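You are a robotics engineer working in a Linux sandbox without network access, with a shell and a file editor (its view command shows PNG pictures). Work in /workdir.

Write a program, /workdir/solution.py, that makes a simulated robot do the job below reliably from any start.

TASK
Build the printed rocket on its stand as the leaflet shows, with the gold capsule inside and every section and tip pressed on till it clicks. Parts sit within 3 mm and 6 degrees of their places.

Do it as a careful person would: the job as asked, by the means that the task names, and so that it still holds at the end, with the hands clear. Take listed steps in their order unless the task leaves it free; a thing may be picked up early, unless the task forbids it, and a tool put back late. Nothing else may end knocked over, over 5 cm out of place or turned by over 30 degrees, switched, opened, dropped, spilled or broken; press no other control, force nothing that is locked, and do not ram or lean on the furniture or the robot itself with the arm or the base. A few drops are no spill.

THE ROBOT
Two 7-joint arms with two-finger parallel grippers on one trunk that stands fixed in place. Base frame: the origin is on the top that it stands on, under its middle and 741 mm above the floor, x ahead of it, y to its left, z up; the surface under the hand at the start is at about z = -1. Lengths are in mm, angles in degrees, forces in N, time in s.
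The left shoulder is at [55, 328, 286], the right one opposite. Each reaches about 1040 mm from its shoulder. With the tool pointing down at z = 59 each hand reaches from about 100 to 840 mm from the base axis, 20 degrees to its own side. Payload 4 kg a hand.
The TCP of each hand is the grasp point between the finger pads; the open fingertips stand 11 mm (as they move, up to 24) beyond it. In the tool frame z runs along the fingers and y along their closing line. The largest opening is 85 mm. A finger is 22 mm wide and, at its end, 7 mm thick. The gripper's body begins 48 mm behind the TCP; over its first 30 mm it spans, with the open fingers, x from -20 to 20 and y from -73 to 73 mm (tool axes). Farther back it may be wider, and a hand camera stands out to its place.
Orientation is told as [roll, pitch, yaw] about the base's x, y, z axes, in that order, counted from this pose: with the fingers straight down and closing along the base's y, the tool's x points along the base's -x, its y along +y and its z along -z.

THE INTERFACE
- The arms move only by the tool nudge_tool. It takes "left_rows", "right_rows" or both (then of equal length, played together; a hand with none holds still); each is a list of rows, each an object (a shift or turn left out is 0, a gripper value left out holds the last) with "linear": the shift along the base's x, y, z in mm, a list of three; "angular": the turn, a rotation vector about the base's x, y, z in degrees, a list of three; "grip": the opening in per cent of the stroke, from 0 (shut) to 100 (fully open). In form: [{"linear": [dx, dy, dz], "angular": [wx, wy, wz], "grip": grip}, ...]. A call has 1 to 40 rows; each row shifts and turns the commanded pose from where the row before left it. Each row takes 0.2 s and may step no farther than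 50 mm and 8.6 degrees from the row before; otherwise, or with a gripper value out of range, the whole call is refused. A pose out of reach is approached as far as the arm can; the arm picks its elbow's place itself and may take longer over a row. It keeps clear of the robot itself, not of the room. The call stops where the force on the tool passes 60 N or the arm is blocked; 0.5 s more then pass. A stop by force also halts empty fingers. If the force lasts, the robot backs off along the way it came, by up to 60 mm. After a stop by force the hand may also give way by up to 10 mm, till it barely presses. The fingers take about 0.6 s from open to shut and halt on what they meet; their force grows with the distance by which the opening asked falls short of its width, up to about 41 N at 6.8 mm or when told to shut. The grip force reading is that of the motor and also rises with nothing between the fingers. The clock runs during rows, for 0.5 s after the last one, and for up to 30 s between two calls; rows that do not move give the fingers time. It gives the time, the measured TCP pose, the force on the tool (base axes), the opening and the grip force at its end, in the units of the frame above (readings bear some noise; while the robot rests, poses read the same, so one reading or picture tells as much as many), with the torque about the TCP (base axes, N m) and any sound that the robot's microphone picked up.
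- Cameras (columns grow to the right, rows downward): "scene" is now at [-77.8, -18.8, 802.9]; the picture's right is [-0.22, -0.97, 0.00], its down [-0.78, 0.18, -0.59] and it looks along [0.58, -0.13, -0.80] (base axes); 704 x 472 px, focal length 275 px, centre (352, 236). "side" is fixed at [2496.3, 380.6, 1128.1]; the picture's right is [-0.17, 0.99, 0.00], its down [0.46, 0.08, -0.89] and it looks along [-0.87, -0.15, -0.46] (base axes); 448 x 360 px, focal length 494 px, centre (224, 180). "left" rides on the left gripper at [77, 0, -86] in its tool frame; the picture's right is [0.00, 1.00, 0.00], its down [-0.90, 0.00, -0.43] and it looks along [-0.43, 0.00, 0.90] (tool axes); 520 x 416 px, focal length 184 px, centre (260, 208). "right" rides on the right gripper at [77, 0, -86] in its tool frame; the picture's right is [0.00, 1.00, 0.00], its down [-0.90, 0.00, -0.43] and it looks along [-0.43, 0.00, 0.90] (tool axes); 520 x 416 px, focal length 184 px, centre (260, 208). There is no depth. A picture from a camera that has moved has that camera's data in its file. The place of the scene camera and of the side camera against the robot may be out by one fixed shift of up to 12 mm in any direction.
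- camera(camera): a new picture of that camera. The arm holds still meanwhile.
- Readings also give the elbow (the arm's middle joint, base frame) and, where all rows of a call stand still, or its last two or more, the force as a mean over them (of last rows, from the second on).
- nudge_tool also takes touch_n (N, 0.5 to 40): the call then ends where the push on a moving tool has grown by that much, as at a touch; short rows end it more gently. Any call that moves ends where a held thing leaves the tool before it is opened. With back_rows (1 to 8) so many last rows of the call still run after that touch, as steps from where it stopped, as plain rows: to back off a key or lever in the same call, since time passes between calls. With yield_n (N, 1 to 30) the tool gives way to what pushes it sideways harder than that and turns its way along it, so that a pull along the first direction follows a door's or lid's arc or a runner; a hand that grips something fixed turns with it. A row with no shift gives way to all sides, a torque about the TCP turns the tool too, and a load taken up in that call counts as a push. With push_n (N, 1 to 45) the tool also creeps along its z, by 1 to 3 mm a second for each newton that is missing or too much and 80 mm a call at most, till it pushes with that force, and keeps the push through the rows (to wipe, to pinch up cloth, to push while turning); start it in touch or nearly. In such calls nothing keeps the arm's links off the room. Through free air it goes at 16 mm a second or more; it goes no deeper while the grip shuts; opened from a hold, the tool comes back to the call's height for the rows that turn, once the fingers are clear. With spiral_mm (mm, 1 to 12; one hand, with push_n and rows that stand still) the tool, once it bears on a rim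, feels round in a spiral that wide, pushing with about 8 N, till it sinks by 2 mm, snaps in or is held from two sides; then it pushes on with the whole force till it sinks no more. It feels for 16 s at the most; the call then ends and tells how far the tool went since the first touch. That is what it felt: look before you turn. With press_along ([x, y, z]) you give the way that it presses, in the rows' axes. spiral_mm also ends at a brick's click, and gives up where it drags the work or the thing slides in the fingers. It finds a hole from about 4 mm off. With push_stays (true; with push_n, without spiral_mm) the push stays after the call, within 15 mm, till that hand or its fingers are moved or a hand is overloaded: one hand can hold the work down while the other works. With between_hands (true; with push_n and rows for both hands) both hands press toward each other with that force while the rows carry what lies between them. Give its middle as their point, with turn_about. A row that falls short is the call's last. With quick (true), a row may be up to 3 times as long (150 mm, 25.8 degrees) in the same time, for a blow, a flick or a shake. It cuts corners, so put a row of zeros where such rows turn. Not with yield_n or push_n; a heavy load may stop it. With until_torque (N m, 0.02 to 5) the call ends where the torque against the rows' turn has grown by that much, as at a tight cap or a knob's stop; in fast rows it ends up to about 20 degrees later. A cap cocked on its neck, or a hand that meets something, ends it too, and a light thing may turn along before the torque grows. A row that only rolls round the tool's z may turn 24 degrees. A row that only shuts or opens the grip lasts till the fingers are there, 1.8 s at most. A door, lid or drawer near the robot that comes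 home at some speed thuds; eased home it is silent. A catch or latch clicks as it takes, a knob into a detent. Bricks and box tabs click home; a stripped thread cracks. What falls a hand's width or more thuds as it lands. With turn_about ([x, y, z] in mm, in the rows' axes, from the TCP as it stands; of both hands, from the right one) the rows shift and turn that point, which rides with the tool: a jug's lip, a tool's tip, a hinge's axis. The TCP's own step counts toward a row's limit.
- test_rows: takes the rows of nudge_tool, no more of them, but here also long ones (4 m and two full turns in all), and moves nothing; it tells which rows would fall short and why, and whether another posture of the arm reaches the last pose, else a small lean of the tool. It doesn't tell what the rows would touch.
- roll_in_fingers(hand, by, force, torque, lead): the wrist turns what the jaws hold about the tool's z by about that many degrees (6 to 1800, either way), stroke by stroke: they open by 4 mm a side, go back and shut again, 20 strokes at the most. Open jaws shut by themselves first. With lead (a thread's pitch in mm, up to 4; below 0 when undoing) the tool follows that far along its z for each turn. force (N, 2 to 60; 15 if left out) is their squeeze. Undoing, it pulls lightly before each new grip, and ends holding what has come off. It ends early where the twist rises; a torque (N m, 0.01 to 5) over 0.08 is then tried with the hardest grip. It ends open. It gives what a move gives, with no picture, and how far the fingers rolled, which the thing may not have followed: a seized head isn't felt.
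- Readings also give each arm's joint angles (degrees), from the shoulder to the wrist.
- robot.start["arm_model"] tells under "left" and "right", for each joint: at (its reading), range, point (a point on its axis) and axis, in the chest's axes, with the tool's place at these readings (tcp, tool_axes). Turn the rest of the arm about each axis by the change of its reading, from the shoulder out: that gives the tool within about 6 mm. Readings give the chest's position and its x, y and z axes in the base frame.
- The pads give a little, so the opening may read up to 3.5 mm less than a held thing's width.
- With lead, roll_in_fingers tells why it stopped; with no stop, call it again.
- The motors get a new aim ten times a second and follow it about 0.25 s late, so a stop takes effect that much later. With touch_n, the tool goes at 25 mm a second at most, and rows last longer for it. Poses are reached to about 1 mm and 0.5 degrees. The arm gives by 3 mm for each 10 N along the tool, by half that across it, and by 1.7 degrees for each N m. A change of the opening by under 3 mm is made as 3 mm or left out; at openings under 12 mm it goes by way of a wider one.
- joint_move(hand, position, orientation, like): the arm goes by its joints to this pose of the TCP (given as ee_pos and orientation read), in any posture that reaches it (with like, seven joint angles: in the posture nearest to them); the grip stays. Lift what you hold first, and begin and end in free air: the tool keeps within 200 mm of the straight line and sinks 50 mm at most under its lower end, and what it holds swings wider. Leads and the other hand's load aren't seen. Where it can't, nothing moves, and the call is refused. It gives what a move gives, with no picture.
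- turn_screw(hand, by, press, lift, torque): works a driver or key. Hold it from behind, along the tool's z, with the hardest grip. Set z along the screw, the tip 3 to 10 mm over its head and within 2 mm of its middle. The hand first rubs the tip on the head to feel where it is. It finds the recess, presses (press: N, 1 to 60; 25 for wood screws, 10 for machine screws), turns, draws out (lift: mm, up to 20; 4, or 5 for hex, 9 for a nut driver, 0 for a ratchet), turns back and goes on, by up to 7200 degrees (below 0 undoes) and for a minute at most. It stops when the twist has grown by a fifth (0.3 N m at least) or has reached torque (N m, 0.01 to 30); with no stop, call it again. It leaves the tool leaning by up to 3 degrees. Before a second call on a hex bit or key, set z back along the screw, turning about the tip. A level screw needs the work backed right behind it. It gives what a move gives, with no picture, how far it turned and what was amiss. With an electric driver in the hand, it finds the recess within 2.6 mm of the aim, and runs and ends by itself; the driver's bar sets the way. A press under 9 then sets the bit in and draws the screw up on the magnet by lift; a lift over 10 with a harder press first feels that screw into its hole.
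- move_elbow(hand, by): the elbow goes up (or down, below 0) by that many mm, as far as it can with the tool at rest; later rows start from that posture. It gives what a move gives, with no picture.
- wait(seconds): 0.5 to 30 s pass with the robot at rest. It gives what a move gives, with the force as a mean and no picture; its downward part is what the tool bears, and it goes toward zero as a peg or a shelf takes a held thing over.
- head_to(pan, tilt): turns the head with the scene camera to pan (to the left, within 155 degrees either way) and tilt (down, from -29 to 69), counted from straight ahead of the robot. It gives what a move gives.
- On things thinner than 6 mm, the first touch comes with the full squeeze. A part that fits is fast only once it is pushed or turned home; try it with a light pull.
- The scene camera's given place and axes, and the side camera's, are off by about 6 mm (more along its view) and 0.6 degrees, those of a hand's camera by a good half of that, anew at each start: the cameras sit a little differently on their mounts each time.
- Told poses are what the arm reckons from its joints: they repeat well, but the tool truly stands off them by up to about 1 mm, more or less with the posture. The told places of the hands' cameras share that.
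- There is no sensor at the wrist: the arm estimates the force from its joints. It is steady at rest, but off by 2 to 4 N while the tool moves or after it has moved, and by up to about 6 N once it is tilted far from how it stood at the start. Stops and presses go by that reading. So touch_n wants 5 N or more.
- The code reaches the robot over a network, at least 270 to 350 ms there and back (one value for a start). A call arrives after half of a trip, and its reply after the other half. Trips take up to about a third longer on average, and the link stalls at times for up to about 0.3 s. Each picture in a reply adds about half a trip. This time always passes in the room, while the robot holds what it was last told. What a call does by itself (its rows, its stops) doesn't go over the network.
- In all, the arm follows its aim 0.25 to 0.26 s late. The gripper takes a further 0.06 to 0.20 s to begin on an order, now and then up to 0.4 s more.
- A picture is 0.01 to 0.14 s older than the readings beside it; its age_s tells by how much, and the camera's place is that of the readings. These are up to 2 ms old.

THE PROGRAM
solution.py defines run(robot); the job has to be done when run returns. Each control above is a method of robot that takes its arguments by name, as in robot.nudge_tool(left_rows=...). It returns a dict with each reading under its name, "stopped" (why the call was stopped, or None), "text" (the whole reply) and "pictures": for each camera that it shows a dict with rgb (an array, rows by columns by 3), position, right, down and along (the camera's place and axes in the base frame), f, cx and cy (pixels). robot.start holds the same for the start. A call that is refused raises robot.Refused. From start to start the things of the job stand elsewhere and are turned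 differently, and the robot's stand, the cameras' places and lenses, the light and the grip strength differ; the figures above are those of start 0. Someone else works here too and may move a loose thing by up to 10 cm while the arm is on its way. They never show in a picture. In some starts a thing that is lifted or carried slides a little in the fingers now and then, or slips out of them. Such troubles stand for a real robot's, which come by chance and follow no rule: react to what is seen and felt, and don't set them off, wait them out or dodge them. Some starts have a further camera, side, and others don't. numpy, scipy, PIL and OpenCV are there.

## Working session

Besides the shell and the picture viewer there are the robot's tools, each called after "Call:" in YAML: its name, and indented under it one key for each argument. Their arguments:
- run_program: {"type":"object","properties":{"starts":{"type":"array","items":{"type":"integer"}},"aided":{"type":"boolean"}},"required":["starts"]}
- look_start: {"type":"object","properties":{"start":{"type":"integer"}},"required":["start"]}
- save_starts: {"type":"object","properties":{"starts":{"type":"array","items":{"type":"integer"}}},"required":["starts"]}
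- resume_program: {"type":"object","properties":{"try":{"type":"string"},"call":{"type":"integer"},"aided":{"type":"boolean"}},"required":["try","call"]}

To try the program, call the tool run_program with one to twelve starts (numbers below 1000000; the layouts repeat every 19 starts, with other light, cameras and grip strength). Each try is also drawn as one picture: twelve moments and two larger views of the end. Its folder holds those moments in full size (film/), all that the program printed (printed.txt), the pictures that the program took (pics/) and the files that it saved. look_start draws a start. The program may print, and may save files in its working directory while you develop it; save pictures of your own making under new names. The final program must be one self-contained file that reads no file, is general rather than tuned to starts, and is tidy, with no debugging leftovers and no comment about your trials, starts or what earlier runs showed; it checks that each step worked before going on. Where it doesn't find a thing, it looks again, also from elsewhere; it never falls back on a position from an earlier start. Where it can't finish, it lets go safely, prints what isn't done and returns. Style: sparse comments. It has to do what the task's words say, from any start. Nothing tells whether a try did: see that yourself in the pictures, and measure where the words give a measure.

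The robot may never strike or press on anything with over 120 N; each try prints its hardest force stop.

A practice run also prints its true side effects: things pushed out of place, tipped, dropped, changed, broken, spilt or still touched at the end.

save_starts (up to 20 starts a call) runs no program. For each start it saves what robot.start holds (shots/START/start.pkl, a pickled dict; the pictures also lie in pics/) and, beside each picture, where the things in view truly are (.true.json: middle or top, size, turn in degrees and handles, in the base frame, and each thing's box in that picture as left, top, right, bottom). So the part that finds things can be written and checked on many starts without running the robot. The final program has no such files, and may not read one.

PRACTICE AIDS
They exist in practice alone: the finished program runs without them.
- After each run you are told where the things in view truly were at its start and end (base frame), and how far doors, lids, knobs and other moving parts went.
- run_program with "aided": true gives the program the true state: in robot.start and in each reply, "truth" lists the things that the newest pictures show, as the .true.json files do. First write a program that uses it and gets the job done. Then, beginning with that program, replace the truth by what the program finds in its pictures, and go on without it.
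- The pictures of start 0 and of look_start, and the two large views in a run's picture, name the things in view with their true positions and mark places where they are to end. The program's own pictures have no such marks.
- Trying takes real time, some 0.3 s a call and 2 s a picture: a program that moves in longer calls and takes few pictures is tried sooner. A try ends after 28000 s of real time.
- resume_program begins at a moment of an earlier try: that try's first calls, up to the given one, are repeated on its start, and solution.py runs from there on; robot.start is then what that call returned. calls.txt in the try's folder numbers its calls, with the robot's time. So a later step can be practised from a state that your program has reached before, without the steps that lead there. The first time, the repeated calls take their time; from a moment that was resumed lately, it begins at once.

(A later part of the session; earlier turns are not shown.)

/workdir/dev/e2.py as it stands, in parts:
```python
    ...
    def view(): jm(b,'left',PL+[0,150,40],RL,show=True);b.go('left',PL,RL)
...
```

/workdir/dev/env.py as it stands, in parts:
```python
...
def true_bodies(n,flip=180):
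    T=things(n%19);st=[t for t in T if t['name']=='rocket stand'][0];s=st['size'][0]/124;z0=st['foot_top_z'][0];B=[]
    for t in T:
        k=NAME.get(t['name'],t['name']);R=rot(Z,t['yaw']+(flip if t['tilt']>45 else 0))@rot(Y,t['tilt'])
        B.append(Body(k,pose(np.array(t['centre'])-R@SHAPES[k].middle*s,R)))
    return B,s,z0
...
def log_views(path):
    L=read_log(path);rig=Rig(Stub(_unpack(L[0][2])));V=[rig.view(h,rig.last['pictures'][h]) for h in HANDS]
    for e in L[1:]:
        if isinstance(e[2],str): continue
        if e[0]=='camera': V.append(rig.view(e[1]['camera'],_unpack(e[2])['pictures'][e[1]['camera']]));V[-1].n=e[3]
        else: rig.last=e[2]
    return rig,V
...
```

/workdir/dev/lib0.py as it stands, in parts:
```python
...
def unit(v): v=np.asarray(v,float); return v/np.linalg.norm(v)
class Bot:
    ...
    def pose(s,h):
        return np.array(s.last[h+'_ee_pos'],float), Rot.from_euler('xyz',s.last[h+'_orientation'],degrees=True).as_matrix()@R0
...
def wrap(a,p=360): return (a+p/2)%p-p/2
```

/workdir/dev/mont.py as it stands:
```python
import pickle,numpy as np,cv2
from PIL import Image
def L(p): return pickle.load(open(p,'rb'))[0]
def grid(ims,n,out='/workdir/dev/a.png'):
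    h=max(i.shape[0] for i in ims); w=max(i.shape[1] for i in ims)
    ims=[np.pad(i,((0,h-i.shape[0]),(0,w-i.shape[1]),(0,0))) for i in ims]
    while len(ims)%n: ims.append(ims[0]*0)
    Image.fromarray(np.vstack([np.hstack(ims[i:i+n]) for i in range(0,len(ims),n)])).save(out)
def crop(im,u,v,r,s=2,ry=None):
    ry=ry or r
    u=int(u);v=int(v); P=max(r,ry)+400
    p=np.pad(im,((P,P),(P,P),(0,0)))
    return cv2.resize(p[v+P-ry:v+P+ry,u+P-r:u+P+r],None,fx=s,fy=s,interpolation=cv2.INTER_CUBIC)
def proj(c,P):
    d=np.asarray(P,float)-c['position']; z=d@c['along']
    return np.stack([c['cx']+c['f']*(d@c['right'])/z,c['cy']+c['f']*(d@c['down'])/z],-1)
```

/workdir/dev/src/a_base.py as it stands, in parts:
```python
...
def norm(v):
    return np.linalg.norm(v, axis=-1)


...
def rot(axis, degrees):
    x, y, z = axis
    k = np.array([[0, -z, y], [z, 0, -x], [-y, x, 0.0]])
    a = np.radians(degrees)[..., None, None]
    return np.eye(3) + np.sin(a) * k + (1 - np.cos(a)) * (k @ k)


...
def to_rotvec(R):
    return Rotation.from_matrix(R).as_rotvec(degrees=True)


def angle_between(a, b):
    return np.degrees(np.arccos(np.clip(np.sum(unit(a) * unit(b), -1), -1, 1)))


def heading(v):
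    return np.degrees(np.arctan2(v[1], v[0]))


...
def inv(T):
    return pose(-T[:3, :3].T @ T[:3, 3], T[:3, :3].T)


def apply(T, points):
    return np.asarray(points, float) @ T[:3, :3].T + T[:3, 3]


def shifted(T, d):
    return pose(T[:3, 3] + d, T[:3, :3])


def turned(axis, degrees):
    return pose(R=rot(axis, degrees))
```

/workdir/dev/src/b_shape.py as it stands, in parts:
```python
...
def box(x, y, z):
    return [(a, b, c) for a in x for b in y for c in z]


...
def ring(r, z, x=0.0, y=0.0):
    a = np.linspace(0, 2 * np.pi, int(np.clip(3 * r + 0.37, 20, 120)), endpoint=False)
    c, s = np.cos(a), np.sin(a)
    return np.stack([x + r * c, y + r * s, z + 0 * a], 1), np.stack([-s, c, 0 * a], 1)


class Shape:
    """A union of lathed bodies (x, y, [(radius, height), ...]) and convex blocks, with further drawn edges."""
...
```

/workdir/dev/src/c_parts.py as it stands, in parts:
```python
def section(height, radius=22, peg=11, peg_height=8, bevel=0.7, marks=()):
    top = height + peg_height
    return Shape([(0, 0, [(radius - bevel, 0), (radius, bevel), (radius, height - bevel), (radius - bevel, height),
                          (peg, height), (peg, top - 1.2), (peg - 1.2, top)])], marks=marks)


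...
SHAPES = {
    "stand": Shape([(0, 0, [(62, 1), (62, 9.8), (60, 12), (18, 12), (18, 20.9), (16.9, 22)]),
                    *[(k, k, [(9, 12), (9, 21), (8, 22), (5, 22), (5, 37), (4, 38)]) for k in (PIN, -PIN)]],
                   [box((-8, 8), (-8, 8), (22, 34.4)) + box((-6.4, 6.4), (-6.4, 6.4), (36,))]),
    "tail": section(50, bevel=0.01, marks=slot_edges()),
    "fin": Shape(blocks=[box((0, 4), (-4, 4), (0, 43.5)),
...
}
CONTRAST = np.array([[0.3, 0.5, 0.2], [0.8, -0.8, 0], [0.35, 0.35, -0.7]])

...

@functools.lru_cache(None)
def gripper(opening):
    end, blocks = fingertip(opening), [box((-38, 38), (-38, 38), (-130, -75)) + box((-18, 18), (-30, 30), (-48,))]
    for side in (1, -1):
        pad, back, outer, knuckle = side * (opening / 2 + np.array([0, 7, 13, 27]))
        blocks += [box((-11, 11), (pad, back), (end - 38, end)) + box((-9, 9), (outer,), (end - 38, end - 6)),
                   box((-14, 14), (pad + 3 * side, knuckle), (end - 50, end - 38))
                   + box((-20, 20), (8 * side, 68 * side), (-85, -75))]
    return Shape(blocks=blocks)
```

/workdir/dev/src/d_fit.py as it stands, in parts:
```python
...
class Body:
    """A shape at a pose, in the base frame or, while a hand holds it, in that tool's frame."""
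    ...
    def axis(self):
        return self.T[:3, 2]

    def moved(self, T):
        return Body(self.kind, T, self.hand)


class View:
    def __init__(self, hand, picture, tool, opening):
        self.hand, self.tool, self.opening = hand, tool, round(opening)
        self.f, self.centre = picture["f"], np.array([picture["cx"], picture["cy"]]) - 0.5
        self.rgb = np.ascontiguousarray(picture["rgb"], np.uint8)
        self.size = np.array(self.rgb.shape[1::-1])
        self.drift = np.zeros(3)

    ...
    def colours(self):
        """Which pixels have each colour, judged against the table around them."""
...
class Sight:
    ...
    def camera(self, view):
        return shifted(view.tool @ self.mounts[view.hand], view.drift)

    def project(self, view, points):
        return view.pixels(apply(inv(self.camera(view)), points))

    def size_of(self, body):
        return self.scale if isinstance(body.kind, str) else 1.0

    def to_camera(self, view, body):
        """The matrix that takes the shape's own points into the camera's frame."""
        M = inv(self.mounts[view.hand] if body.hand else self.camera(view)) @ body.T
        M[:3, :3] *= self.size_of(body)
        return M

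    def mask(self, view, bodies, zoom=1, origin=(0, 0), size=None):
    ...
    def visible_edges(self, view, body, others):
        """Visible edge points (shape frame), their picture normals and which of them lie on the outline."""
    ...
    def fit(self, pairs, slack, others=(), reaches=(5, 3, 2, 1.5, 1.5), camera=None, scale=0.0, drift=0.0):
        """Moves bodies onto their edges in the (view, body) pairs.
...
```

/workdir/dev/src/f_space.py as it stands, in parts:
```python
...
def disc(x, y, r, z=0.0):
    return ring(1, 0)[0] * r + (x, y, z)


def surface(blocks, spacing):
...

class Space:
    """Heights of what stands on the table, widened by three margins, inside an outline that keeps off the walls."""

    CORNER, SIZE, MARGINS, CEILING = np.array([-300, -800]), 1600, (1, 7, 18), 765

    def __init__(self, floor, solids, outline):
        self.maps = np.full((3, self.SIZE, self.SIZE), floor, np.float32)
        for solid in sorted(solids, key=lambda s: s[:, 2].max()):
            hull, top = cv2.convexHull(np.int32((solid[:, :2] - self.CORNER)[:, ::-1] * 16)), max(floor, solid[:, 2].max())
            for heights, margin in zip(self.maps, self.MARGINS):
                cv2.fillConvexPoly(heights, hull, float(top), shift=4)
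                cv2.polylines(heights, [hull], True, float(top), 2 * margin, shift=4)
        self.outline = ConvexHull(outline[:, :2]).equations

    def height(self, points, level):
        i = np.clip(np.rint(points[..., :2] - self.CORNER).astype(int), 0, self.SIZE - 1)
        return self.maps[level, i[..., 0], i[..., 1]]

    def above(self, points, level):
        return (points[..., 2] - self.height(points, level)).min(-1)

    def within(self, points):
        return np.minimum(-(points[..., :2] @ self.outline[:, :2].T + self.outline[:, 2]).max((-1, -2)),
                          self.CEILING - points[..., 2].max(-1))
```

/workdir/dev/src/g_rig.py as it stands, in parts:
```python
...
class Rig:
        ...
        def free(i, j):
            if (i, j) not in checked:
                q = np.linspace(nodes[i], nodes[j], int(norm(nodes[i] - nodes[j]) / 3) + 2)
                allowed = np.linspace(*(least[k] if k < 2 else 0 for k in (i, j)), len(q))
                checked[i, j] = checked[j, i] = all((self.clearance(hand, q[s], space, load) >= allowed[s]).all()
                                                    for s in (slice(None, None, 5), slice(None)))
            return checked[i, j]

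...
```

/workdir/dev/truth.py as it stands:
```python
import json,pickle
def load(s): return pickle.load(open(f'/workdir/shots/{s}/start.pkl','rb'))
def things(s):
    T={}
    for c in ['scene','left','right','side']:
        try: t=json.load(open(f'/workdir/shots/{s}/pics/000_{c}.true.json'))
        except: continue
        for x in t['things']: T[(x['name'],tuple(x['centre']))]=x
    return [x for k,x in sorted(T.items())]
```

View /workdir/dev/a.png

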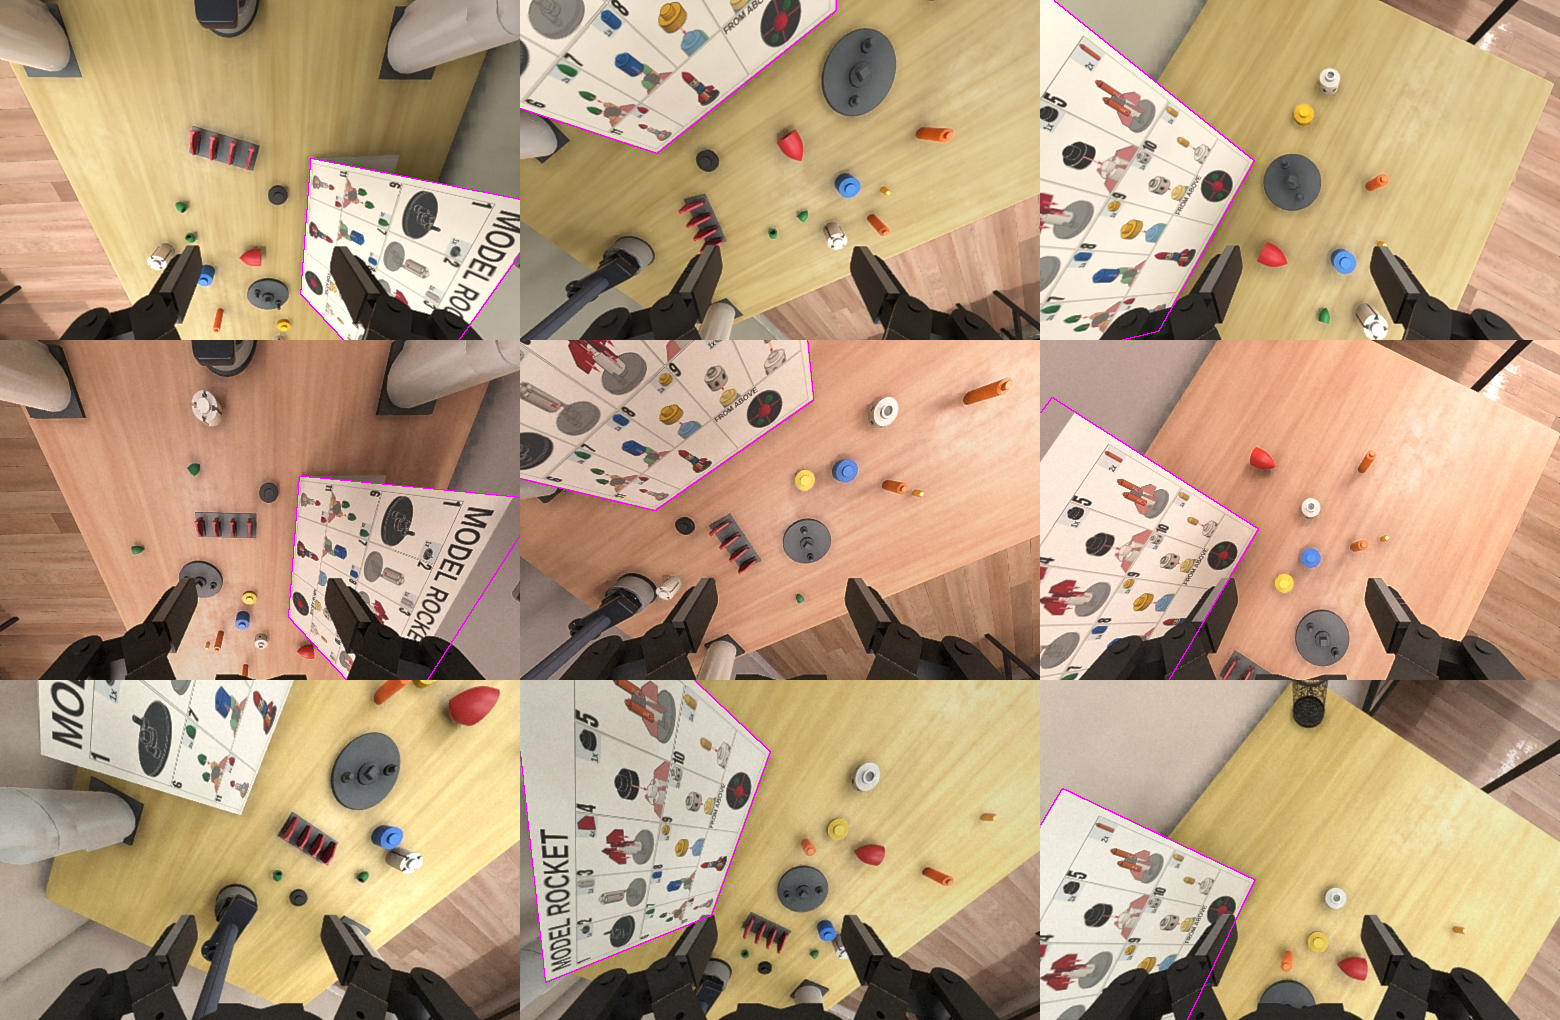

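```bash
cd /workdir/dev; python3 - <<'E'
p='src/f_space.py';s=open(p).read()
a=s.index('class Space:');b=s.index('    def height(self')
s=s[:a]+'''@functools.lru_cache(None)
def skins(shape):
    return [np.vstack([piece, surface([piece], max(3, shape.radius / 25))]) for piece in shape.pieces]


class Space:
    """Heights of what stands on the table, widened by three margins, inside an outline that keeps off the walls."""

    CORNER, SIZE, MARGINS, CEILING = np.array([-300, -800]), 1600, (2, 7, 18), 718

    def __init__(self, floor, solids, outline):
        self.floor, self.maps, terraces = floor, np.full((3, self.SIZE, self.SIZE), floor, np.float32), []
        for solid in solids:
            z, cells = solid[:, 2], np.int32((solid[:, :2] - self.CORNER)[:, ::-1] * 16)
            levels = np.linspace(z.min(), z.max(), int(np.clip(np.ptp(z) / 5, 1, 14)) + 1)
            terraces += [(top, cv2.convexHull(cells[z >= low])) for low, top in zip(levels, levels[1:]) if top > floor]
        for top, hull in sorted(terraces, key=lambda t: t[0]):
            for heights, margin in zip(self.maps, self.MARGINS):
                cv2.fillConvexPoly(heights, hull, float(top), shift=4)
                cv2.polylines(heights, [hull], True, float(top), 2 * margin - 1, shift=4)
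        self.outline = ConvexHull(outline[:, :2]).equations

'''+s[b:]
open(p,'w').write(s)
p='src/c_parts.py';s=open(p).read()
s=s.replace('''CONTRAST =''','''COLOURS = {"stand": "dark", "nose": "red", "fin": "red", "tank": "blue", "booster": "orange", "tip": "green",
           "band": "yellow", "capsule": "gold", "collar": "dark", "tail": "white", "cabin": "white"}
COUNTS = {**dict.fromkeys(COLOURS, 1), "fin": 4, "booster": 2, "tip": 2}
RESTS = {**{kind: [rot(Y, tilt) for tilt in (0, 90, 180)] for kind in COLOURS},
         "stand": [np.eye(3)], "capsule": [np.eye(3), rot(Y, 90)], "tip": [np.eye(3), rot(Y, 114)],
         "nose": [np.eye(3), rot(Y, 92)], "fin": [np.eye(3), rot(Y, -90), *(rot(Y, 2.7) @ rot(X, a) for a in (90, -90))]}
RACK_HEIGHT = 4.2
SLOPE = rot(Y, -60) @ X
LEAFLET = Shape(blocks=[box((-8, 215), (-222, 222), (0,)) + box((152, 165), (-222, 222), (272,))])
CONTRAST =''')
open(p,'w').write(s)
E
cat > src/h_scene.py <<'E'


# ---------------------------------------------------------------- what stands where

def lattice(*axes):
    return np.array(list(itertools.product(*axes)), float)


def is_upright(body):
    return abs(body.axis[2]) > 0.9


class Scene(Sight):
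    """The loose parts, the rocket so far and the scenery, as found in the hand cameras' pictures."""

    def __init__(self, mounts, shoulders):
        super().__init__(mounts)
        self.floor, self.loose, self.built, self.leaflet, self.racks = -4.0, [], [], [], []
        blocks = [np.vstack([disc(0, 0, 72, z) for z in (-10, 130)]), np.vstack([disc(0, 0, 30, 130), disc(-70, 0, 40, 900)])]
        for x, y, z in shoulders:
            blocks += [box((x - 60, x + 60), (y - 60, y + 60), (-10, 12)), np.vstack([disc(x, y, 50, h) for h in (0, z - 90)])]
        self.trunk = Body(Shape(blocks=blocks), np.eye(4))

    def bodies(self):
        return [*self.loose, *self.built, *self.leaflet, *self.racks, self.trunk]

    def points(self, body, points):
        return apply(body.T, points * self.size_of(body))

    def middle(self, body):
        return self.points(body, body.shape.middle)

    def solids(self, bodies):
        return [self.points(body, skin) for body in bodies for skin in skins(body.shape)]

    def resting(self, kind, R, middle, lift=0.0):
        """The part with the axes R, lying on the table with its middle over the given point."""
        shape = SHAPES[kind]
        p = middle - R @ shape.middle * self.scale
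        p[2] = self.floor + (lift - (shape.corners @ R[2]).min() * (kind != "stand")) * self.scale
        return Body(kind, pose(p, R))

    def covered(self, view, bodies):
        hand = Body(gripper(view.opening), np.eye(4), view.hand)
        return cv2.dilate(self.mask(view, [hand, *view.held, *bodies]), np.ones((3, 3))) > 0

    def lookup(self, view, image, uv):
        at = np.clip(uv + 1.5, 0, view.size + 1).astype(int)
        return image[at[..., 1], at[..., 0]]

    def find_leaflet(self, views):
        paper = {v: np.pad(np.where(v.colours["white"], 1, -1 * v.colours["wood"]) * ~self.covered(v, []), 1) for v in views}
        places = lattice(range(100, 901, 25), range(-500, 501, 25), range(0, 360, 10))
        for gap in (20, 6):
            across, up = np.linspace(-190, 190, 7), (25, 70, 120)
            inner = [a * Y + b * SLOPE for a in across for b in (gap + 6, 70, 150, 270)]
            outer = [a * Y - (gap - 3) * X for a in across]
            for points, half in ((inner, 207 - gap), (outer, 213 + gap)):
                points += [a * Y + b * SLOPE for a in (half, -half) for b in up]
            signs = np.repeat([1 / len(inner), -1 / len(outer)], [len(inner), len(outer)])
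            points = np.array(inner + outer) @ np.swapaxes(rot(Z, places[:, 2]), 1, 2)
            points = np.float32(points + places[:, None] * (1, 1, 0) + self.floor * Z)
            score = sum(self.lookup(v, paper[v], self.project(v, points)) @ signs for v in views)
            x, y, yaw = places[score.argmax()]
            places = (x, y, yaw) + lattice(range(-30, 31, 3), range(-30, 31, 3), np.arange(-9, 9.1, 1.5))
        self.leaflet = [Body(LEAFLET, pose((x, y, self.floor), rot(Z, yaw)))] if score.max() > 2 else []
        return score.max()

    def evidence(self, view, kind, known):
        """Plus one where the part's colour shows unexplained, minus one where the part cannot be."""
        colour = COLOURS[kind]
        alike = [b for b in known if b in self.leaflet or COLOURS.get(b.kind) == colour
                 or (b.kind not in COLOURS and colour in ("white", "dark"))]
        shows = view.colours[colour]
        return np.pad(np.int8(shows & ~self.covered(view, alike)) - (~shows & ~self.covered(view, known)), 1)

    def cover(self, view, body, evidence, shifts=np.zeros((1, 3))):
        """The areas (mm²) of the body's outline that speak for it and against it, at each of the shifts."""
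        middle = self.middle(body)
        q = apply(inv(self.camera(view)), middle)
        if q[2] < 0.3 * norm(q) + 20:
            return np.zeros((2, len(shifts)))
        half, centre = int(1.3 * view.f * body.shape.radius * norm(q) / q[2] ** 2) + 2, view.pixels(q)
        origin = np.floor(centre) - half
        pixels = np.argwhere(self.mask(view, [body], 1, origin, np.full(2, 2 * half)))[:, ::-1] + origin
        stride = len(pixels) // 110 + 1
        votes = self.lookup(view, evidence, pixels[::stride] + (self.project(view, middle + shifts) - centre)[:, None])
        return np.array([(votes > 0).sum(1), (votes < 0).sum(1)]) * stride * q[2] ** 3 / norm(q) / view.f ** 2

    def rays(self, view, kind, evidence):
        """Lines of sight to the blobs that have about the part's size."""
        shape, C = SHAPES[kind], self.camera(view)
        blobs = np.uint8(evidence[1:-1, 1:-1] > 0)
        if COLOURS[kind] in ("white", "dark"):
            blobs = cv2.morphologyEx(blobs, cv2.MORPH_OPEN, np.ones((4, 4)))
        _, _, stats, centres = cv2.connectedComponentsWithStats(blobs)
        for count, centre in zip(stats[1:, 4], centres[1:]):
            way = unit([*(centre - view.centre) / view.f, 1])
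            ray = C[:3, :3] @ way
            reach = (self.floor + shape.middle[2] - C[2, 3]) / min(ray[2], -0.01)
            share = count * (reach / view.f) ** 2 * way[2] ** 3 / shape.radius ** 2
            spot = C[:3, 3] + reach * ray
            if ray[2] < -0.4 and 0.08 < share < 8 and -100 < spot[0] < 1150 and abs(spot[1]) < 700:
                yield reach / min(share, 0.7) ** 0.3, spot, ray

    def settle(self, body, views, known, spread=4.0, **options):
        """Fits a body that rests where it is; only its place on the table and its heading are free."""
        turn = 12 if body.kind in ("stand", "tail", "fin") or not is_upright(body) else 0
        self.fit([(v, body) for v in views], {body: [spread, spread, 0.2, 0, 0, turn]}, known, **options)

    def explain(self, kind, spot, ray, evidence, known):
        """The likeliest way for the part to lie on that line of sight; its quality runs from 0 to 1."""
        seeing = [v for v in evidence if self.lookup(v, evidence[v], self.project(v, spot + disc(0, 0, 6))).any()]
        views = sorted(seeing, key=lambda v: norm(self.camera(v)[:3, 3] - spot))[:4]
        steps = np.linspace(-1, 1, 19 if kind == "fin" else 11) * min(22, 0.7 * SHAPES[kind].radius)
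        shifts, options = lattice(steps, steps, [0]), []
        for R, lift in [(R, 0) for R in RESTS[kind]] + [(np.eye(3), RACK_HEIGHT)] * (kind == "fin"):
            found = []
            for yaw in range(0, 360, 15) if kind == "fin" or abs(R[2, 2]) < 0.9 else [0]:
                body = self.resting(kind, rot(Z, yaw) @ R, spot, lift)
                body.T = shifted(body.T, (self.middle(body)[2] - spot[2]) * ray / ray[2] * (1, 1, 0))
                good, bad = sum((self.cover(v, body, evidence[v], shifts) for v in views), np.zeros((2, 1)))
                best = np.argmax(good - 0.8 * bad)
                if good[best] > 0.6 * bad[best]:
                    found.append((good[best] - 0.8 * bad[best], body.moved(shifted(body.T, shifts[best]))))
            found.sort(key=lambda f: -f[0])
            for i, (gain, body) in enumerate(found[:12]):
                if all(norm(to_rotvec(body.T[:3, :3] @ b.T[:3, :3].T)) > 20 for _, b in found[:i]):
                    options.append((gain, body))
        options.sort(key=lambda o: -o[0])
        spins = {"tail": range(0, 90, 15), "stand": range(0, 180, 15)}.get(kind, [0])
        bodies = [b.moved(b.T @ turned(Z, spin)) for gain, b in options[:4] for spin in spins
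                  if gain >= options[0][0] - 0.25 * abs(options[0][0])]
        for body in bodies:
            self.settle(body, views[:3], known, reaches=(3, 2, 1.5))
            good, bad = sum(self.cover(v, body, evidence[v])[:, 0] for v in views)
            body.gain, body.quality = good - 0.8 * bad, body.score * min(1, 1.25 * good / (good + bad + 20))
        return max(bodies, key=lambda b: b.quality + 0.4 * b.gain / max(options[0][0], 50), default=None)

    def find(self, kind, views, count=1, known=None, least=0.42):
        """Up to count parts of a kind, other than the known bodies."""
        known, found, tried = list(self.bodies() if known is None else known), [], []
        for _ in range(count):
            evidence = {v: self.evidence(v, kind, known + found) for v in views}
            for _, spot, ray in sorted((r for v in views for r in self.rays(v, kind, evidence[v])), key=lambda r: r[0]):
                if any(b and b.quality > 0.62 for _, b in tried):
                    break
                if all(norm(spot - s) > 12 for s, _ in tried):
                    tried.append((spot, self.explain(kind, spot, ray, evidence, known + found)))
            best = max((b for _, b in tried if b), key=lambda b: b.quality, default=None)
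            if best is None or best.quality < least:
                break
            found.append(best)
            tried = [(s, b) for s, b in tried if norm(s - self.middle(best)) > 60]
        return found
E
sed -i 's/        self.drift = np.zeros(3)$/        self.drift, self.held = np.zeros(3), []/' src/d_fit.py
cat > t.py <<'E'
exec(open('env.py').read())
import sys
def compare(S,found,B,s):
    out=[]
    for b in found:
        t=min((t for t in B if t.kind==b.kind),key=lambda t:norm(apply(t.T,t.shape.middle*s)-S.middle(b)));d=norm(apply(t.T,t.shape.middle*s)-S.middle(b))
        a=abs(angle_between(b.axis,Z)-angle_between(t.axis,Z));per={'stand':180,'tail':90,'fin':360}.get(b.kind)
        if per: a=max(a,abs(wrap(heading(b.T[:3,0])-heading(t.T[:3,0]),per)))
        out.append('%s %.2f'%(b.kind[:3],b.quality)+(' !!%.0fmm/%.0f'%(d,a) if d>2.5 or a>5 else ''))
    return ' '.join(out)
for n in (0,2,3,4,5,6,8):
    rig,V=log_views(f'../runs/010_start{n}/log.pkl');V=[v for v in V if v.hand=='right'];B,s,z0=true_bodies(n)
    t=time.time();S=Scene(rig.mounts,[a.shoulder for a in rig.arms.values()]);sc=S.find_leaflet(V)
    st=S.find('stand',V,least=0.1)[0];q0=st.quality
    S.fit([(v,st) for v in V],{st:[6,6,4,0,0,5]},S.bodies(),camera=[4,4,6,.4,.4,.4],scale=.06,reaches=(6,4,3,2,1.5));S.floor=st.p[2]
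    st=S.find('stand',V)[0];S.built=[st]
    print(n,'leaf %.1f'%sc,S.leaflet[0].p,'%.0f'%heading(S.leaflet[0].T[:3,0]),'q0 %.2f'%q0,'scale %.3f/%.3f floor %.1f/%.0f'%(S.scale,s,S.floor,z0),'t %.1f'%(time.time()-t))
    for k in list(COLOURS)[1:]: S.loose+=S.find(k,V,COUNTS[k])
    print('  ',len(S.loose),compare(S,[st]+S.loose,B,s),'t %.1f'%(time.time()-t))
E
OMP_NUM_THREADS=1 python3 t.py
```

```text
0 leaf 5.1 [484. 178.  -4.] 92 q0 0.23 scale 1.077/1.081 floor -0.7/-1 t 14.0
   15 sta 0.58 nos 0.87 fin 0.56 fin 0.55 !!5mm/1 fin 0.53 fin 0.49 tan 0.80 boo 0.83 boo 0.87 tip 0.83 tip 0.84 ban 0.78 cap 0.75 col 0.67 tai 0.73 cab 0.68 t 19.9
2 leaf 5.5 [616. 141.  -4.] 92 q0 0.27 scale 0.969/0.968 floor -7.1/-8 t 6.2
   15 sta 0.68 nos 0.80 !!3mm/0 fin 0.65 fin 0.57 fin 0.53 !!3mm/1 fin 0.51 tan 0.79 boo 0.86 boo 0.84 tip 0.67 tip 0.70 ban 0.73 cap 0.72 col 0.66 tai 0.57 cab 0.65 !!2mm/180 t 35.0
3 leaf 5.8 [431. 138.  -4.] 90 q0 0.36 scale 0.979/0.976 floor -8.7/-9 t 14.1
   15 sta 0.60 nos 0.75 fin 0.60 fin 0.54 fin 0.50 !!2mm/6 fin 0.49 !!3mm/8 tan 0.80 boo 0.84 boo 0.83 tip 0.64 tip 0.43 !!5mm/114 ban 0.75 cap 0.62 !!262mm/90 col 0.53 tai 0.67 cab 0.69 t 25.6
4 leaf 5.1 [531. 272.  -4.] 87 q0 0.25 scale 1.052/1.048 floor -0.7/-1 t 9.9
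   13 sta 0.57 nos 0.88 fin 0.59 fin 0.54 fin 0.51 fin 0.47 tan 0.77 boo 0.76 boo 0.84 tip 0.69 ban 0.72 cap 0.62 tai 0.69 cab 0.69 t 18.3
5 leaf 5.4 [406. 103.  -4.] 93 q0 0.32 scale 1.064/1.065 floor -7.6/-8 t 14.0
   14 sta 0.66 nos 0.88 fin 0.57 fin 0.56 fin 0.54 fin 0.50 !!4mm/2 tan 0.62 boo 0.82 boo 0.83 tip 0.61 ban 0.66 cap 0.68 !!336mm/90 col 0.60 tai 0.62 cab 0.70 t 25.6
6 leaf 6.2 [578. 169.  -4.] 100 q0 0.40 scale 0.996/1.000 floor -3.1/-3 t 11.1
   14 sta 0.52 nos 0.72 fin 0.49 fin 0.47 !!3mm/90 fin 0.45 !!3mm/4 tan 0.71 boo 0.74 boo 0.78 tip 0.67 tip 0.56 ban 0.69 cap 0.62 col 0.59 tai 0.65 cab 0.51 !!3mm/180 t 21.9
8 leaf 5.8 [522. 194.  -4.] 103 q0 0.56 scale 1.002/1.000 floor -2.7/-3 t 11.2
   15 sta 0.63 nos 0.92 fin 0.57 fin 0.49 fin 0.50 fin 0.51 tan 0.46 !!3mm/90 boo 0.84 boo 0.85 tip 0.73 tip 0.54 !!6mm/114 ban 0.70 !!3mm/0 cap 0.67 !!188mm/90 col 0.79 tai 0.72 cab 0.73 t 22.7
```

```bash
cd /workdir/dev; cat >> env.py <<'E'
def patch(S,v,centre,bodies=(),r=24,z=5,others=None,img=None):
    uv=S.project(v,centre)
    if (uv<0).any() or (uv>v.size).any(): return None
    im=crop(v.rgb if img is None else img,uv[0],uv[1],r,z).copy();o=np.array([int(uv[0])-r,int(uv[1])-r])
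    for b in bodies:
        e=S.visible_edges(v,b,[*(S.bodies() if others is None else others),*v.held,Body(gripper(v.opening),np.eye(4),v.hand)])
        for p in v.pixels(apply(S.to_camera(v,b),e[0])): cv2.circle(im,np.int32((p-o+.5)*z),1 if z>4 else 0,(0,255,255),-1)
    return im
def compare(S,found,B,s):
    out=[]
    for b in found:
        t=min((t for t in B if t.kind==b.kind),key=lambda t:norm(apply(t.T,t.shape.middle*s)-S.middle(b)));d=norm(apply(t.T,t.shape.middle*s)-S.middle(b))
        a=abs(angle_between(b.axis,Z)-angle_between(t.axis,Z));per={'stand':180,'tail':90,'fin':360}.get(b.kind)
        if per: a=max(a,abs(wrap(heading(b.T[:3,0])-heading(t.T[:3,0]),per)))
        b.bad=d>4 or a>8;t.hit=getattr(t,'hit',0) or d<15
        out.append('%s %.2f'%(b.kind[:3],b.quality)+(' !!%.0fmm/%.0f'%(d,a) if b.bad else ''))
    return ' '.join(out)+' MISSING '*any(not getattr(t,'hit',0) for t in B)+' '.join(t.kind for t in B if not getattr(t,'hit',0))
E
cat > t.py <<'E'
exec(open('env.py').read())
ims=[]
for n in (2,3,4,5,6,8):
    rig,V=log_views(f'../runs/010_start{n}/log.pkl');V=[v for v in V if v.hand=='right'];B,s,z0=true_bodies(n)
    S=Scene(rig.mounts,[a.shoulder for a in rig.arms.values()]);st=[b for b in B if b.kind=='stand'][0];st=st.moved(st.T);st.quality=1
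    S.fit([(v,st) for v in V],{st:[6,6,4,0,0,5]},S.bodies(),camera=[4,4,6,.4,.4,.4],scale=.06,reaches=(6,4,3,2,1.5));S.floor=st.p[2];S.built=[st];S.find_leaflet(V);t=time.time()
    for k in list(COLOURS)[1:]: S.loose+=S.find(k,V,COUNTS[k])
    print(n,compare(S,[st]+S.loose,B,s),'t %.1f'%(time.time()-t))
    for b in [b for b in S.loose if b.bad]+[t for t in B if not getattr(t,'hit',0)]:
        row=[patch(S,v,S.middle(b),[b]*(b in S.loose),16,5) for v in sorted(V,key=lambda v:norm(S.camera(v)[:3,3]-b.p))];row=[r for r in row if r is not None][:5];row+=[row[0]*0]*(5-len(row));cv2.putText(row[0],f'{n} {b.kind}',(2,14),0,.5,(0,0,255),2);ims+=row
grid(ims,10)
E
OMP_NUM_THREADS=1 python3 t.py
```

```text
2 sta 1.00 nos 0.82 fin 0.65 fin 0.59 fin 0.53 fin 0.49 tan 0.80 boo 0.86 boo 0.85 tip 0.68 tip 0.62 !!6mm/114 ban 0.73 cap 0.72 col 0.65 tai 0.58 cab 0.65 !!1mm/180 t 31.7
3 sta 1.00 nos 0.75 fin 0.60 fin 0.53 fin 0.53 fin 0.48 tan 0.79 boo 0.84 boo 0.83 tip 0.49 !!6mm/114 tip 0.43 !!5mm/114 ban 0.75 cap 0.61 !!262mm/90 col 0.54 tai 0.69 cab 0.70 MISSING capsule t 12.9
4 sta 1.00 nos 0.88 fin 0.60 fin 0.54 fin 0.52 fin 0.48 tan 0.77 boo 0.76 boo 0.84 tip 0.68 tip 0.66 ban 0.72 cap 0.62 col 0.53 tai 0.68 cab 0.69 t 8.6
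5 sta 1.00 nos 0.88 fin 0.57 fin 0.56 fin 0.55 fin 0.51 tan 0.62 boo 0.82 boo 0.82 tip 0.60 ban 0.66 cap 0.66 !!334mm/90 col 0.60 tai 0.63 cab 0.70 MISSING tip capsule t 13.1
6 sta 1.00 nos 0.72 fin 0.48 fin 0.46 !!4mm/1 fin 0.45 fin 0.43 tan 0.71 boo 0.74 boo 0.78 tip 0.66 tip 0.46 !!5mm/114 ban 0.69 cap 0.62 !!136mm/90 col 0.59 tai 0.64 cab 0.63 MISSING capsule t 7.7
8 sta 1.00 nos 0.91 fin 0.57 fin 0.58 fin 0.51 fin 0.51 tan 0.46 !!3mm/90 boo 0.84 boo 0.85 tip 0.73 tip 0.61 ban 0.70 cap 0.67 !!188mm/90 col 0.79 tai 0.72 cab 0.73 MISSING capsule t 10.9
```

View /workdir/dev/a.png

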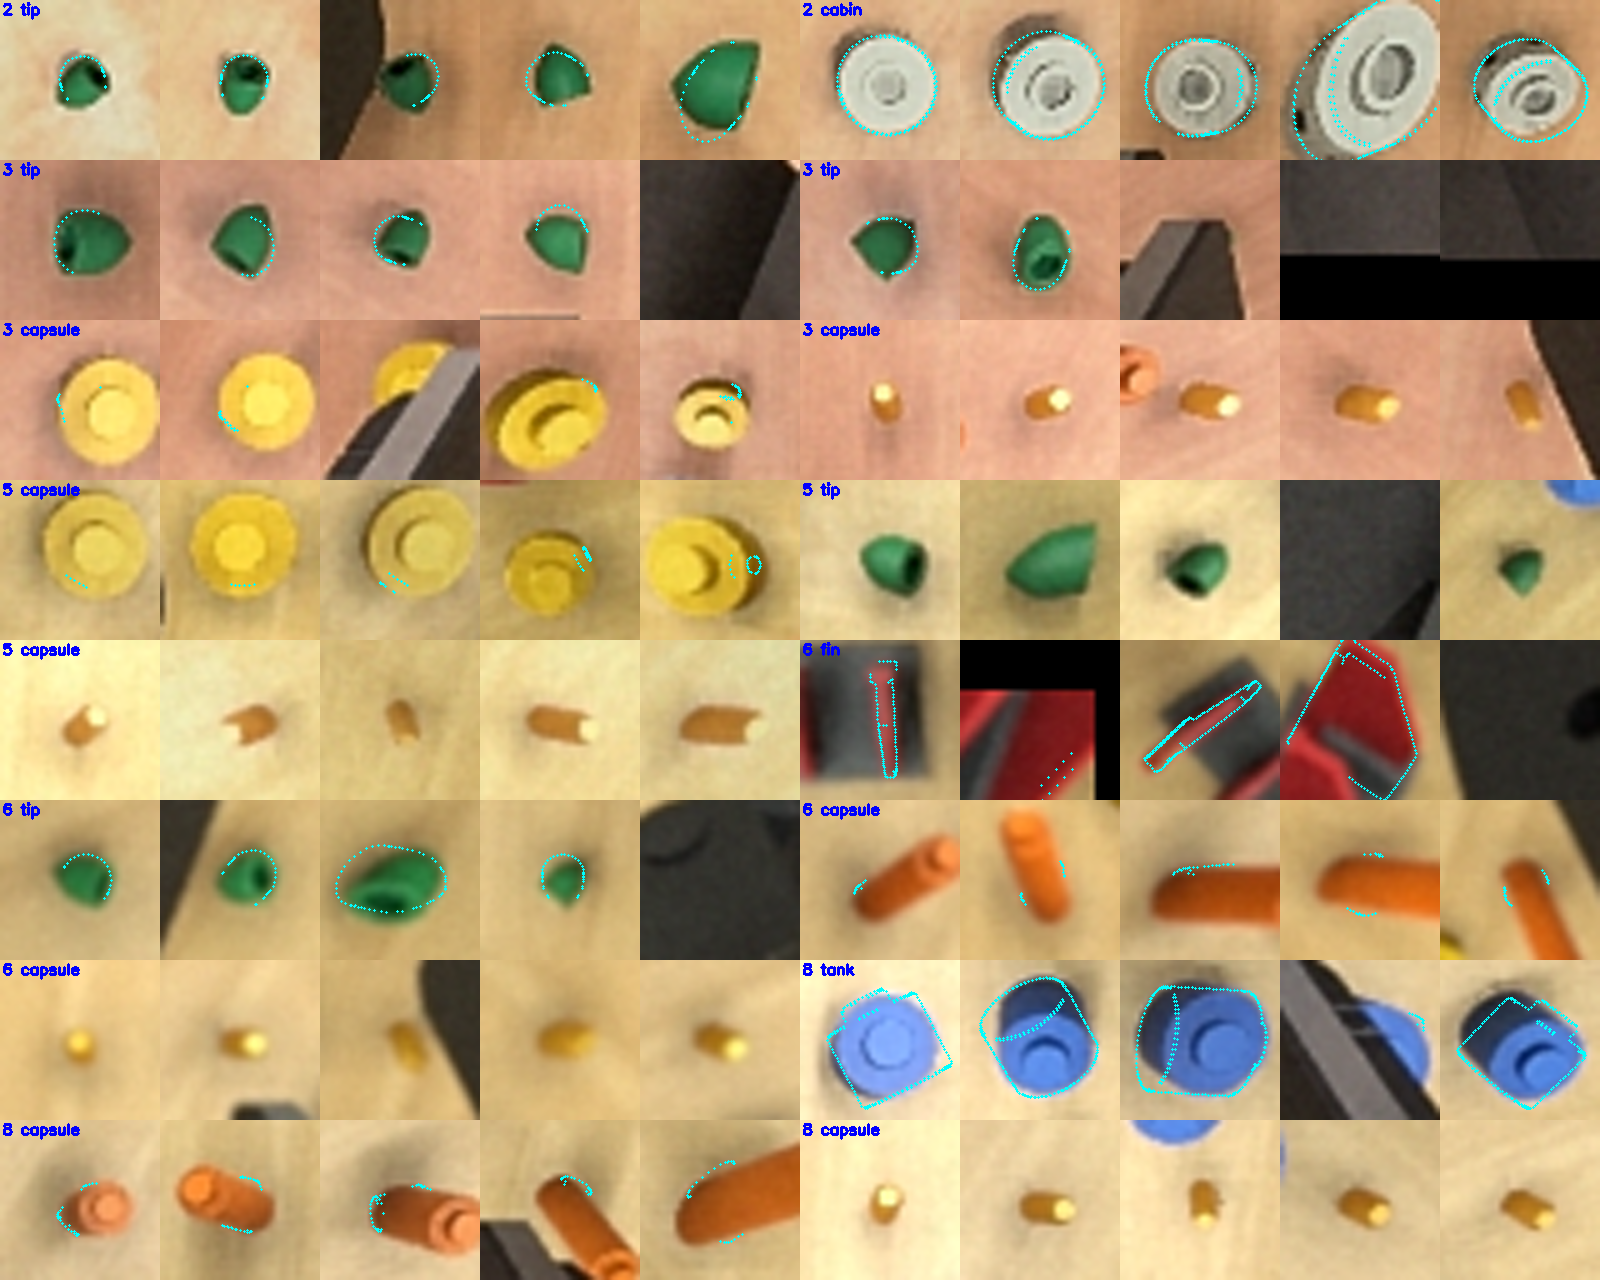

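```bash
cd /workdir/dev; python3 - <<'E'
p='src/h_scene.py';s=open(p).read()
a=s.index('    def explain(')
s=s[:a]+'''    def best_views(self, spot, evidence):
        seeing = [v for v in evidence if self.lookup(v, evidence[v], self.project(v, spot + disc(0, 0, 6))).any()]
        return sorted(seeing, key=lambda v: norm(self.camera(v)[:3, 3] - spot))[:4]

    def guesses(self, kind, spot, ray, evidence):
        """Ways for the part to rest on that line of sight whose outlines cover its colour well."""
        views, bodies = self.best_views(spot, evidence), []
        steps = np.linspace(-1, 1, 19 if kind == "fin" else 11) * min(22, 0.6 * SHAPES[kind].radius)
        shifts = lattice(steps, steps, [0])
        for i, (R, lift) in enumerate([(np.eye(3), RACK_HEIGHT)] * (kind == "fin") + [(R, 0) for R in RESTS[kind]]):
            found, kept = {}, []
            for yaw in range(0, 360, 15) if kind == "fin" or abs(R[2, 2]) < 0.9 else [0]:
                body = self.resting(kind, rot(Z, yaw) @ R, spot, lift)
                body.T = shifted(body.T, (self.middle(body)[2] - spot[2]) * ray / ray[2] * (1, 1, 0))
                good, bad = sum((self.cover(v, body, evidence[v], shifts) for v in views), np.zeros((2, 1)))
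                best = np.argmax(good - 0.8 * bad)
                body.T, body.gain, body.usual = shifted(body.T, shifts[best]), good[best] - 0.5 * bad[best], i == 0
                found[yaw] = body
            for yaw in sorted(found, key=lambda y: -found[y].gain):
                if len(kept) < (5 if i == 0 else 2) and all(abs(wrap(yaw - y)) > 20 for y in kept):
                    kept.append(yaw)
            bodies += [found[yaw] for yaw in kept]
        most = max(b.gain for b in bodies)
        return [b for b in bodies if b.gain > max(0, 0.6 * most)]

    def explain(self, kind, spot, ray, evidence, known):
        """The likeliest of the guesses after fitting their edges; its quality runs from 0 to 1."""
        views, spins = self.best_views(spot, evidence), range(0, {"tail": 90, "stand": 180}.get(kind, 1), 15)
        bodies = []
        for guess, spin in itertools.product(self.guesses(kind, spot, ray, evidence), spins):
            body = guess.moved(guess.T @ turned(Z, spin))
            if not bodies or spin == 0 or bodies[-1].score > 0.3:
                self.settle(body, views[:3], known + self.rack(body), reaches=(3, 2, 1.5))
                good, bad = sum(self.cover(v, body, evidence[v])[:, 0] for v in views)
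                body.gain = good - 0.5 * bad
                body.quality = body.score * min(1, 1.3 * good / (good + bad + 40), body.seen / 25) - 0.05 * (not guess.usual)
                bodies.append(body)
        most = max([b.gain for b in bodies] + [50])
        return max(bodies, key=lambda b: b.quality + 0.3 * b.gain / most, default=None)

    def rack(self, body):
        """The piece of the rack that a raised fin stands in."""
        if body.kind != "fin" or not is_upright(body) or body.p[2] < self.floor + 2:
            return []
        return [Body(RACK, body.T)]

    def sightings(self, kind, evidence):
        spots = []
        for _, spot, ray in sorted((r for v in evidence for r in self.rays(v, kind, evidence[v])), key=lambda r: r[0]):
            if all(norm(spot - s) > 12 for s in spots):
                spots.append(spot)
                yield spot, ray

    def find(self, kind, views, least=0.42):
        """A part of this kind other than the known ones, or None."""
        known, best = self.bodies(), None
        evidence = {v: self.evidence(v, kind, known) for v in views}
        for spot, ray in self.sightings(kind, evidence):
            body = self.explain(kind, spot, ray, evidence, known)
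            if body and body.quality > least:
                best, least = body, body.quality
            if least > 0.58:
                break
        return best

    def missing(self):
        return [k for k in COLOURS for _ in range(COUNTS[k] - sum(b.kind == k for b in self.loose + self.built))]

    def find_missing(self, views):
        for kind in self.missing():
            body = self.find(kind, views)
            if body:
                self.loose.append(body)
                self.racks += self.rack(body)

    def find_stand(self, views):
        """Finds the stand, and from it the table's height, the parts' scale and the camera's mount."""
        evidence = {v: self.evidence(v, "stand", self.bodies()) for v in views}
        guesses = [b for spot, ray in self.sightings("stand", evidence) for b in self.guesses("stand", spot, ray, evidence)]
        stand = max(guesses, key=lambda b: b.gain, default=None)
        for _ in range(2):
            if stand:
                self.fit([(v, stand) for v in views], {stand: [6, 6, 4, 0, 0, 5]}, self.bodies(), (6, 4, 3, 2, 1.5),
                         camera=MOUNT_SPREAD, scale=0.06)
                self.floor = stand.p[2]
                stand = self.find("stand", views, 0.35)
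        self.built = [stand] if stand else []
'''
s=s.replace('''        alike = [b for b in known if b in self.leaflet or COLOURS.get(b.kind) == colour
                 or (b.kind not in COLOURS and colour in ("white", "dark"))]
''','''        kin = next((k for k in ({"red", "orange", "gold", "yellow"}, {"white", "dark", None}) if colour in k), {colour})
        alike = [b for b in known if b in self.leaflet or COLOURS.get(b.kind) in kin]
''')
open(p,'w').write(s)
p='src/c_parts.py';s=open(p).read()
s=s.replace('"tip": [np.eye(3), rot(Y, 114)]','"tip": [rot(Y, 114), np.eye(3)]').replace('"nose": [np.eye(3), rot(Y, 92)]','"nose": [rot(Y, 92), np.eye(3)]')
s=s.replace('RACK_HEIGHT = 4.2\n','RACK_HEIGHT = 4.2\nRACK = Shape(blocks=[box((-5, 53), (-21, 21), (-4, 0.5)), box((7, 44), (-7, 7), (0, 10))])\n')
s=s.replace('CONTRAST =','MOUNT_SPREAD = [4, 4, 6, 0.4, 0.4, 0.4]\nCONTRAST =')
s=s.replace("(peg - 1.2, top)])], marks=marks)","(peg - 1.2, top)])],\n                 marks=[ring(peg + 1, 0), *marks])")
open(p,'w').write(s)
E
cat > t.py <<'E'
exec(open('env.py').read())
ims=[]
for n in (0,2,3,4,5,6,8):
    rig,V=log_views(f'../runs/010_start{n}/log.pkl');V=[v for v in V if v.hand=='right'];B,s,z0=true_bodies(n);t=time.time()
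    S=Scene(rig.mounts,[a.shoulder for a in rig.arms.values()]);S.find_leaflet(V);S.find_stand(V);S.find_leaflet(V);t1=time.time()-t
    S.find_missing(V)
    print(n,S.leaflet[0].p,compare(S,S.built+S.loose,B,s),'t %.1f %.1f'%(t1,time.time()-t))
    for b in [b for b in S.loose if b.bad]+[t for t in B if not getattr(t,'hit',0)]:
        row=[patch(S,v,S.middle(b),[b]*(b in S.loose),16,5) for v in sorted(V,key=lambda v:norm(S.camera(v)[:3,3]-b.p))];row=[r for r in row if r is not None][:5];row+=[row[0]*0]*(5-len(row));cv2.putText(row[0],f'{n} {b.kind}',(2,14),0,.5,(0,0,255),2);ims+=row
if ims: grid(ims,10)
E
OMP_NUM_THREADS=1 python3 t.py; ls ../runs/006_start15 ../runs/007_start15 | head -60 | tr '\n' ' '
```

```text
0 [478.  175.   -0.6] sta 0.59 nos 0.87 fin 0.67 fin 0.69 fin 0.66 fin 0.53 tan 0.81 boo 0.83 boo 0.87 tip 0.86 tip 0.85 ban 0.78 cap 0.77 col 0.67 tai 0.73 cab 0.68 t 9.0 17.2
2 [625.  150.   -7.2] sta 0.68 nos 0.85 fin 0.62 fin 0.67 fin 0.76 fin 0.59 tan 0.80 boo 0.86 boo 0.84 tip 0.67 tip 0.72 ban 0.72 cap 0.74 col 0.66 tai 0.59 cab 0.73 t 5.9 16.5
3 [431.  138.   -8.8] sta 0.60 nos 0.75 fin 0.69 fin 0.57 fin 0.57 fin 0.53 tan 0.79 boo 0.84 boo 0.83 tip 0.66 tip 0.48 ban 0.75 cap 0.55 col 0.55 tai 0.69 cab 0.67 t 6.2 21.2
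4 [531.  272.   -0.6] sta 0.57 nos 0.88 fin 0.65 fin 0.61 fin 0.61 fin 0.54 tan 0.77 boo 0.76 boo 0.84 tip 0.70 tip 0.67 ban 0.72 cap 0.64 col 0.56 tai 0.69 cab 0.69 t 8.5 15.2
5 [409.  109.   -7.7] sta 0.63 nos 0.88 fin 0.59 fin 0.67 fin 0.73 fin 0.63 tan 0.65 boo 0.83 boo 0.83 tip 0.63 tip 0.57 ban 0.66 cap 0.62 col 0.63 tai 0.64 cab 0.70 t 6.0 13.9
6 [578.  166.   -2.9] sta 0.52 nos 0.75 fin 0.60 fin 0.67 fin 0.58 fin 0.53 tan 0.71 boo 0.74 boo 0.78 tip 0.71 tip 0.50 ban 0.69 cap 0.61 col 0.62 tai 0.65 cab 0.63 t 12.9 20.7
8 [528.  194.   -2.5] sta 0.63 nos 0.91 fin 0.65 fin 0.70 fin 0.59 fin 0.55 tan 0.80 boo 0.84 boo 0.85 tip 0.61 tip 0.70 ban 0.69 cap 0.76 col 0.79 tai 0.72 cab 0.73 t 6.0 14.1
../runs/006_start15: calls.txt film.png printed.txt solution.py v1.pkl v10.pkl v11.pkl v12.pkl v13.pkl v14.pkl v15.pkl v16.pkl v17.pkl v18.pkl v19.pkl v2.pkl v20.pkl v21.pkl v22.pkl v23.pkl v3.pkl v4.pkl v5.pkl v6.pkl v7.pkl v8.pkl v9.pkl  ../runs/007_start15: calls.txt film.png printed.txt solution.py v1.pkl v10.pkl v11.pkl v2.pkl v3.pkl v4.pkl v5.pkl v6.pkl v7.pkl v8.pkl v9.pkl 
```

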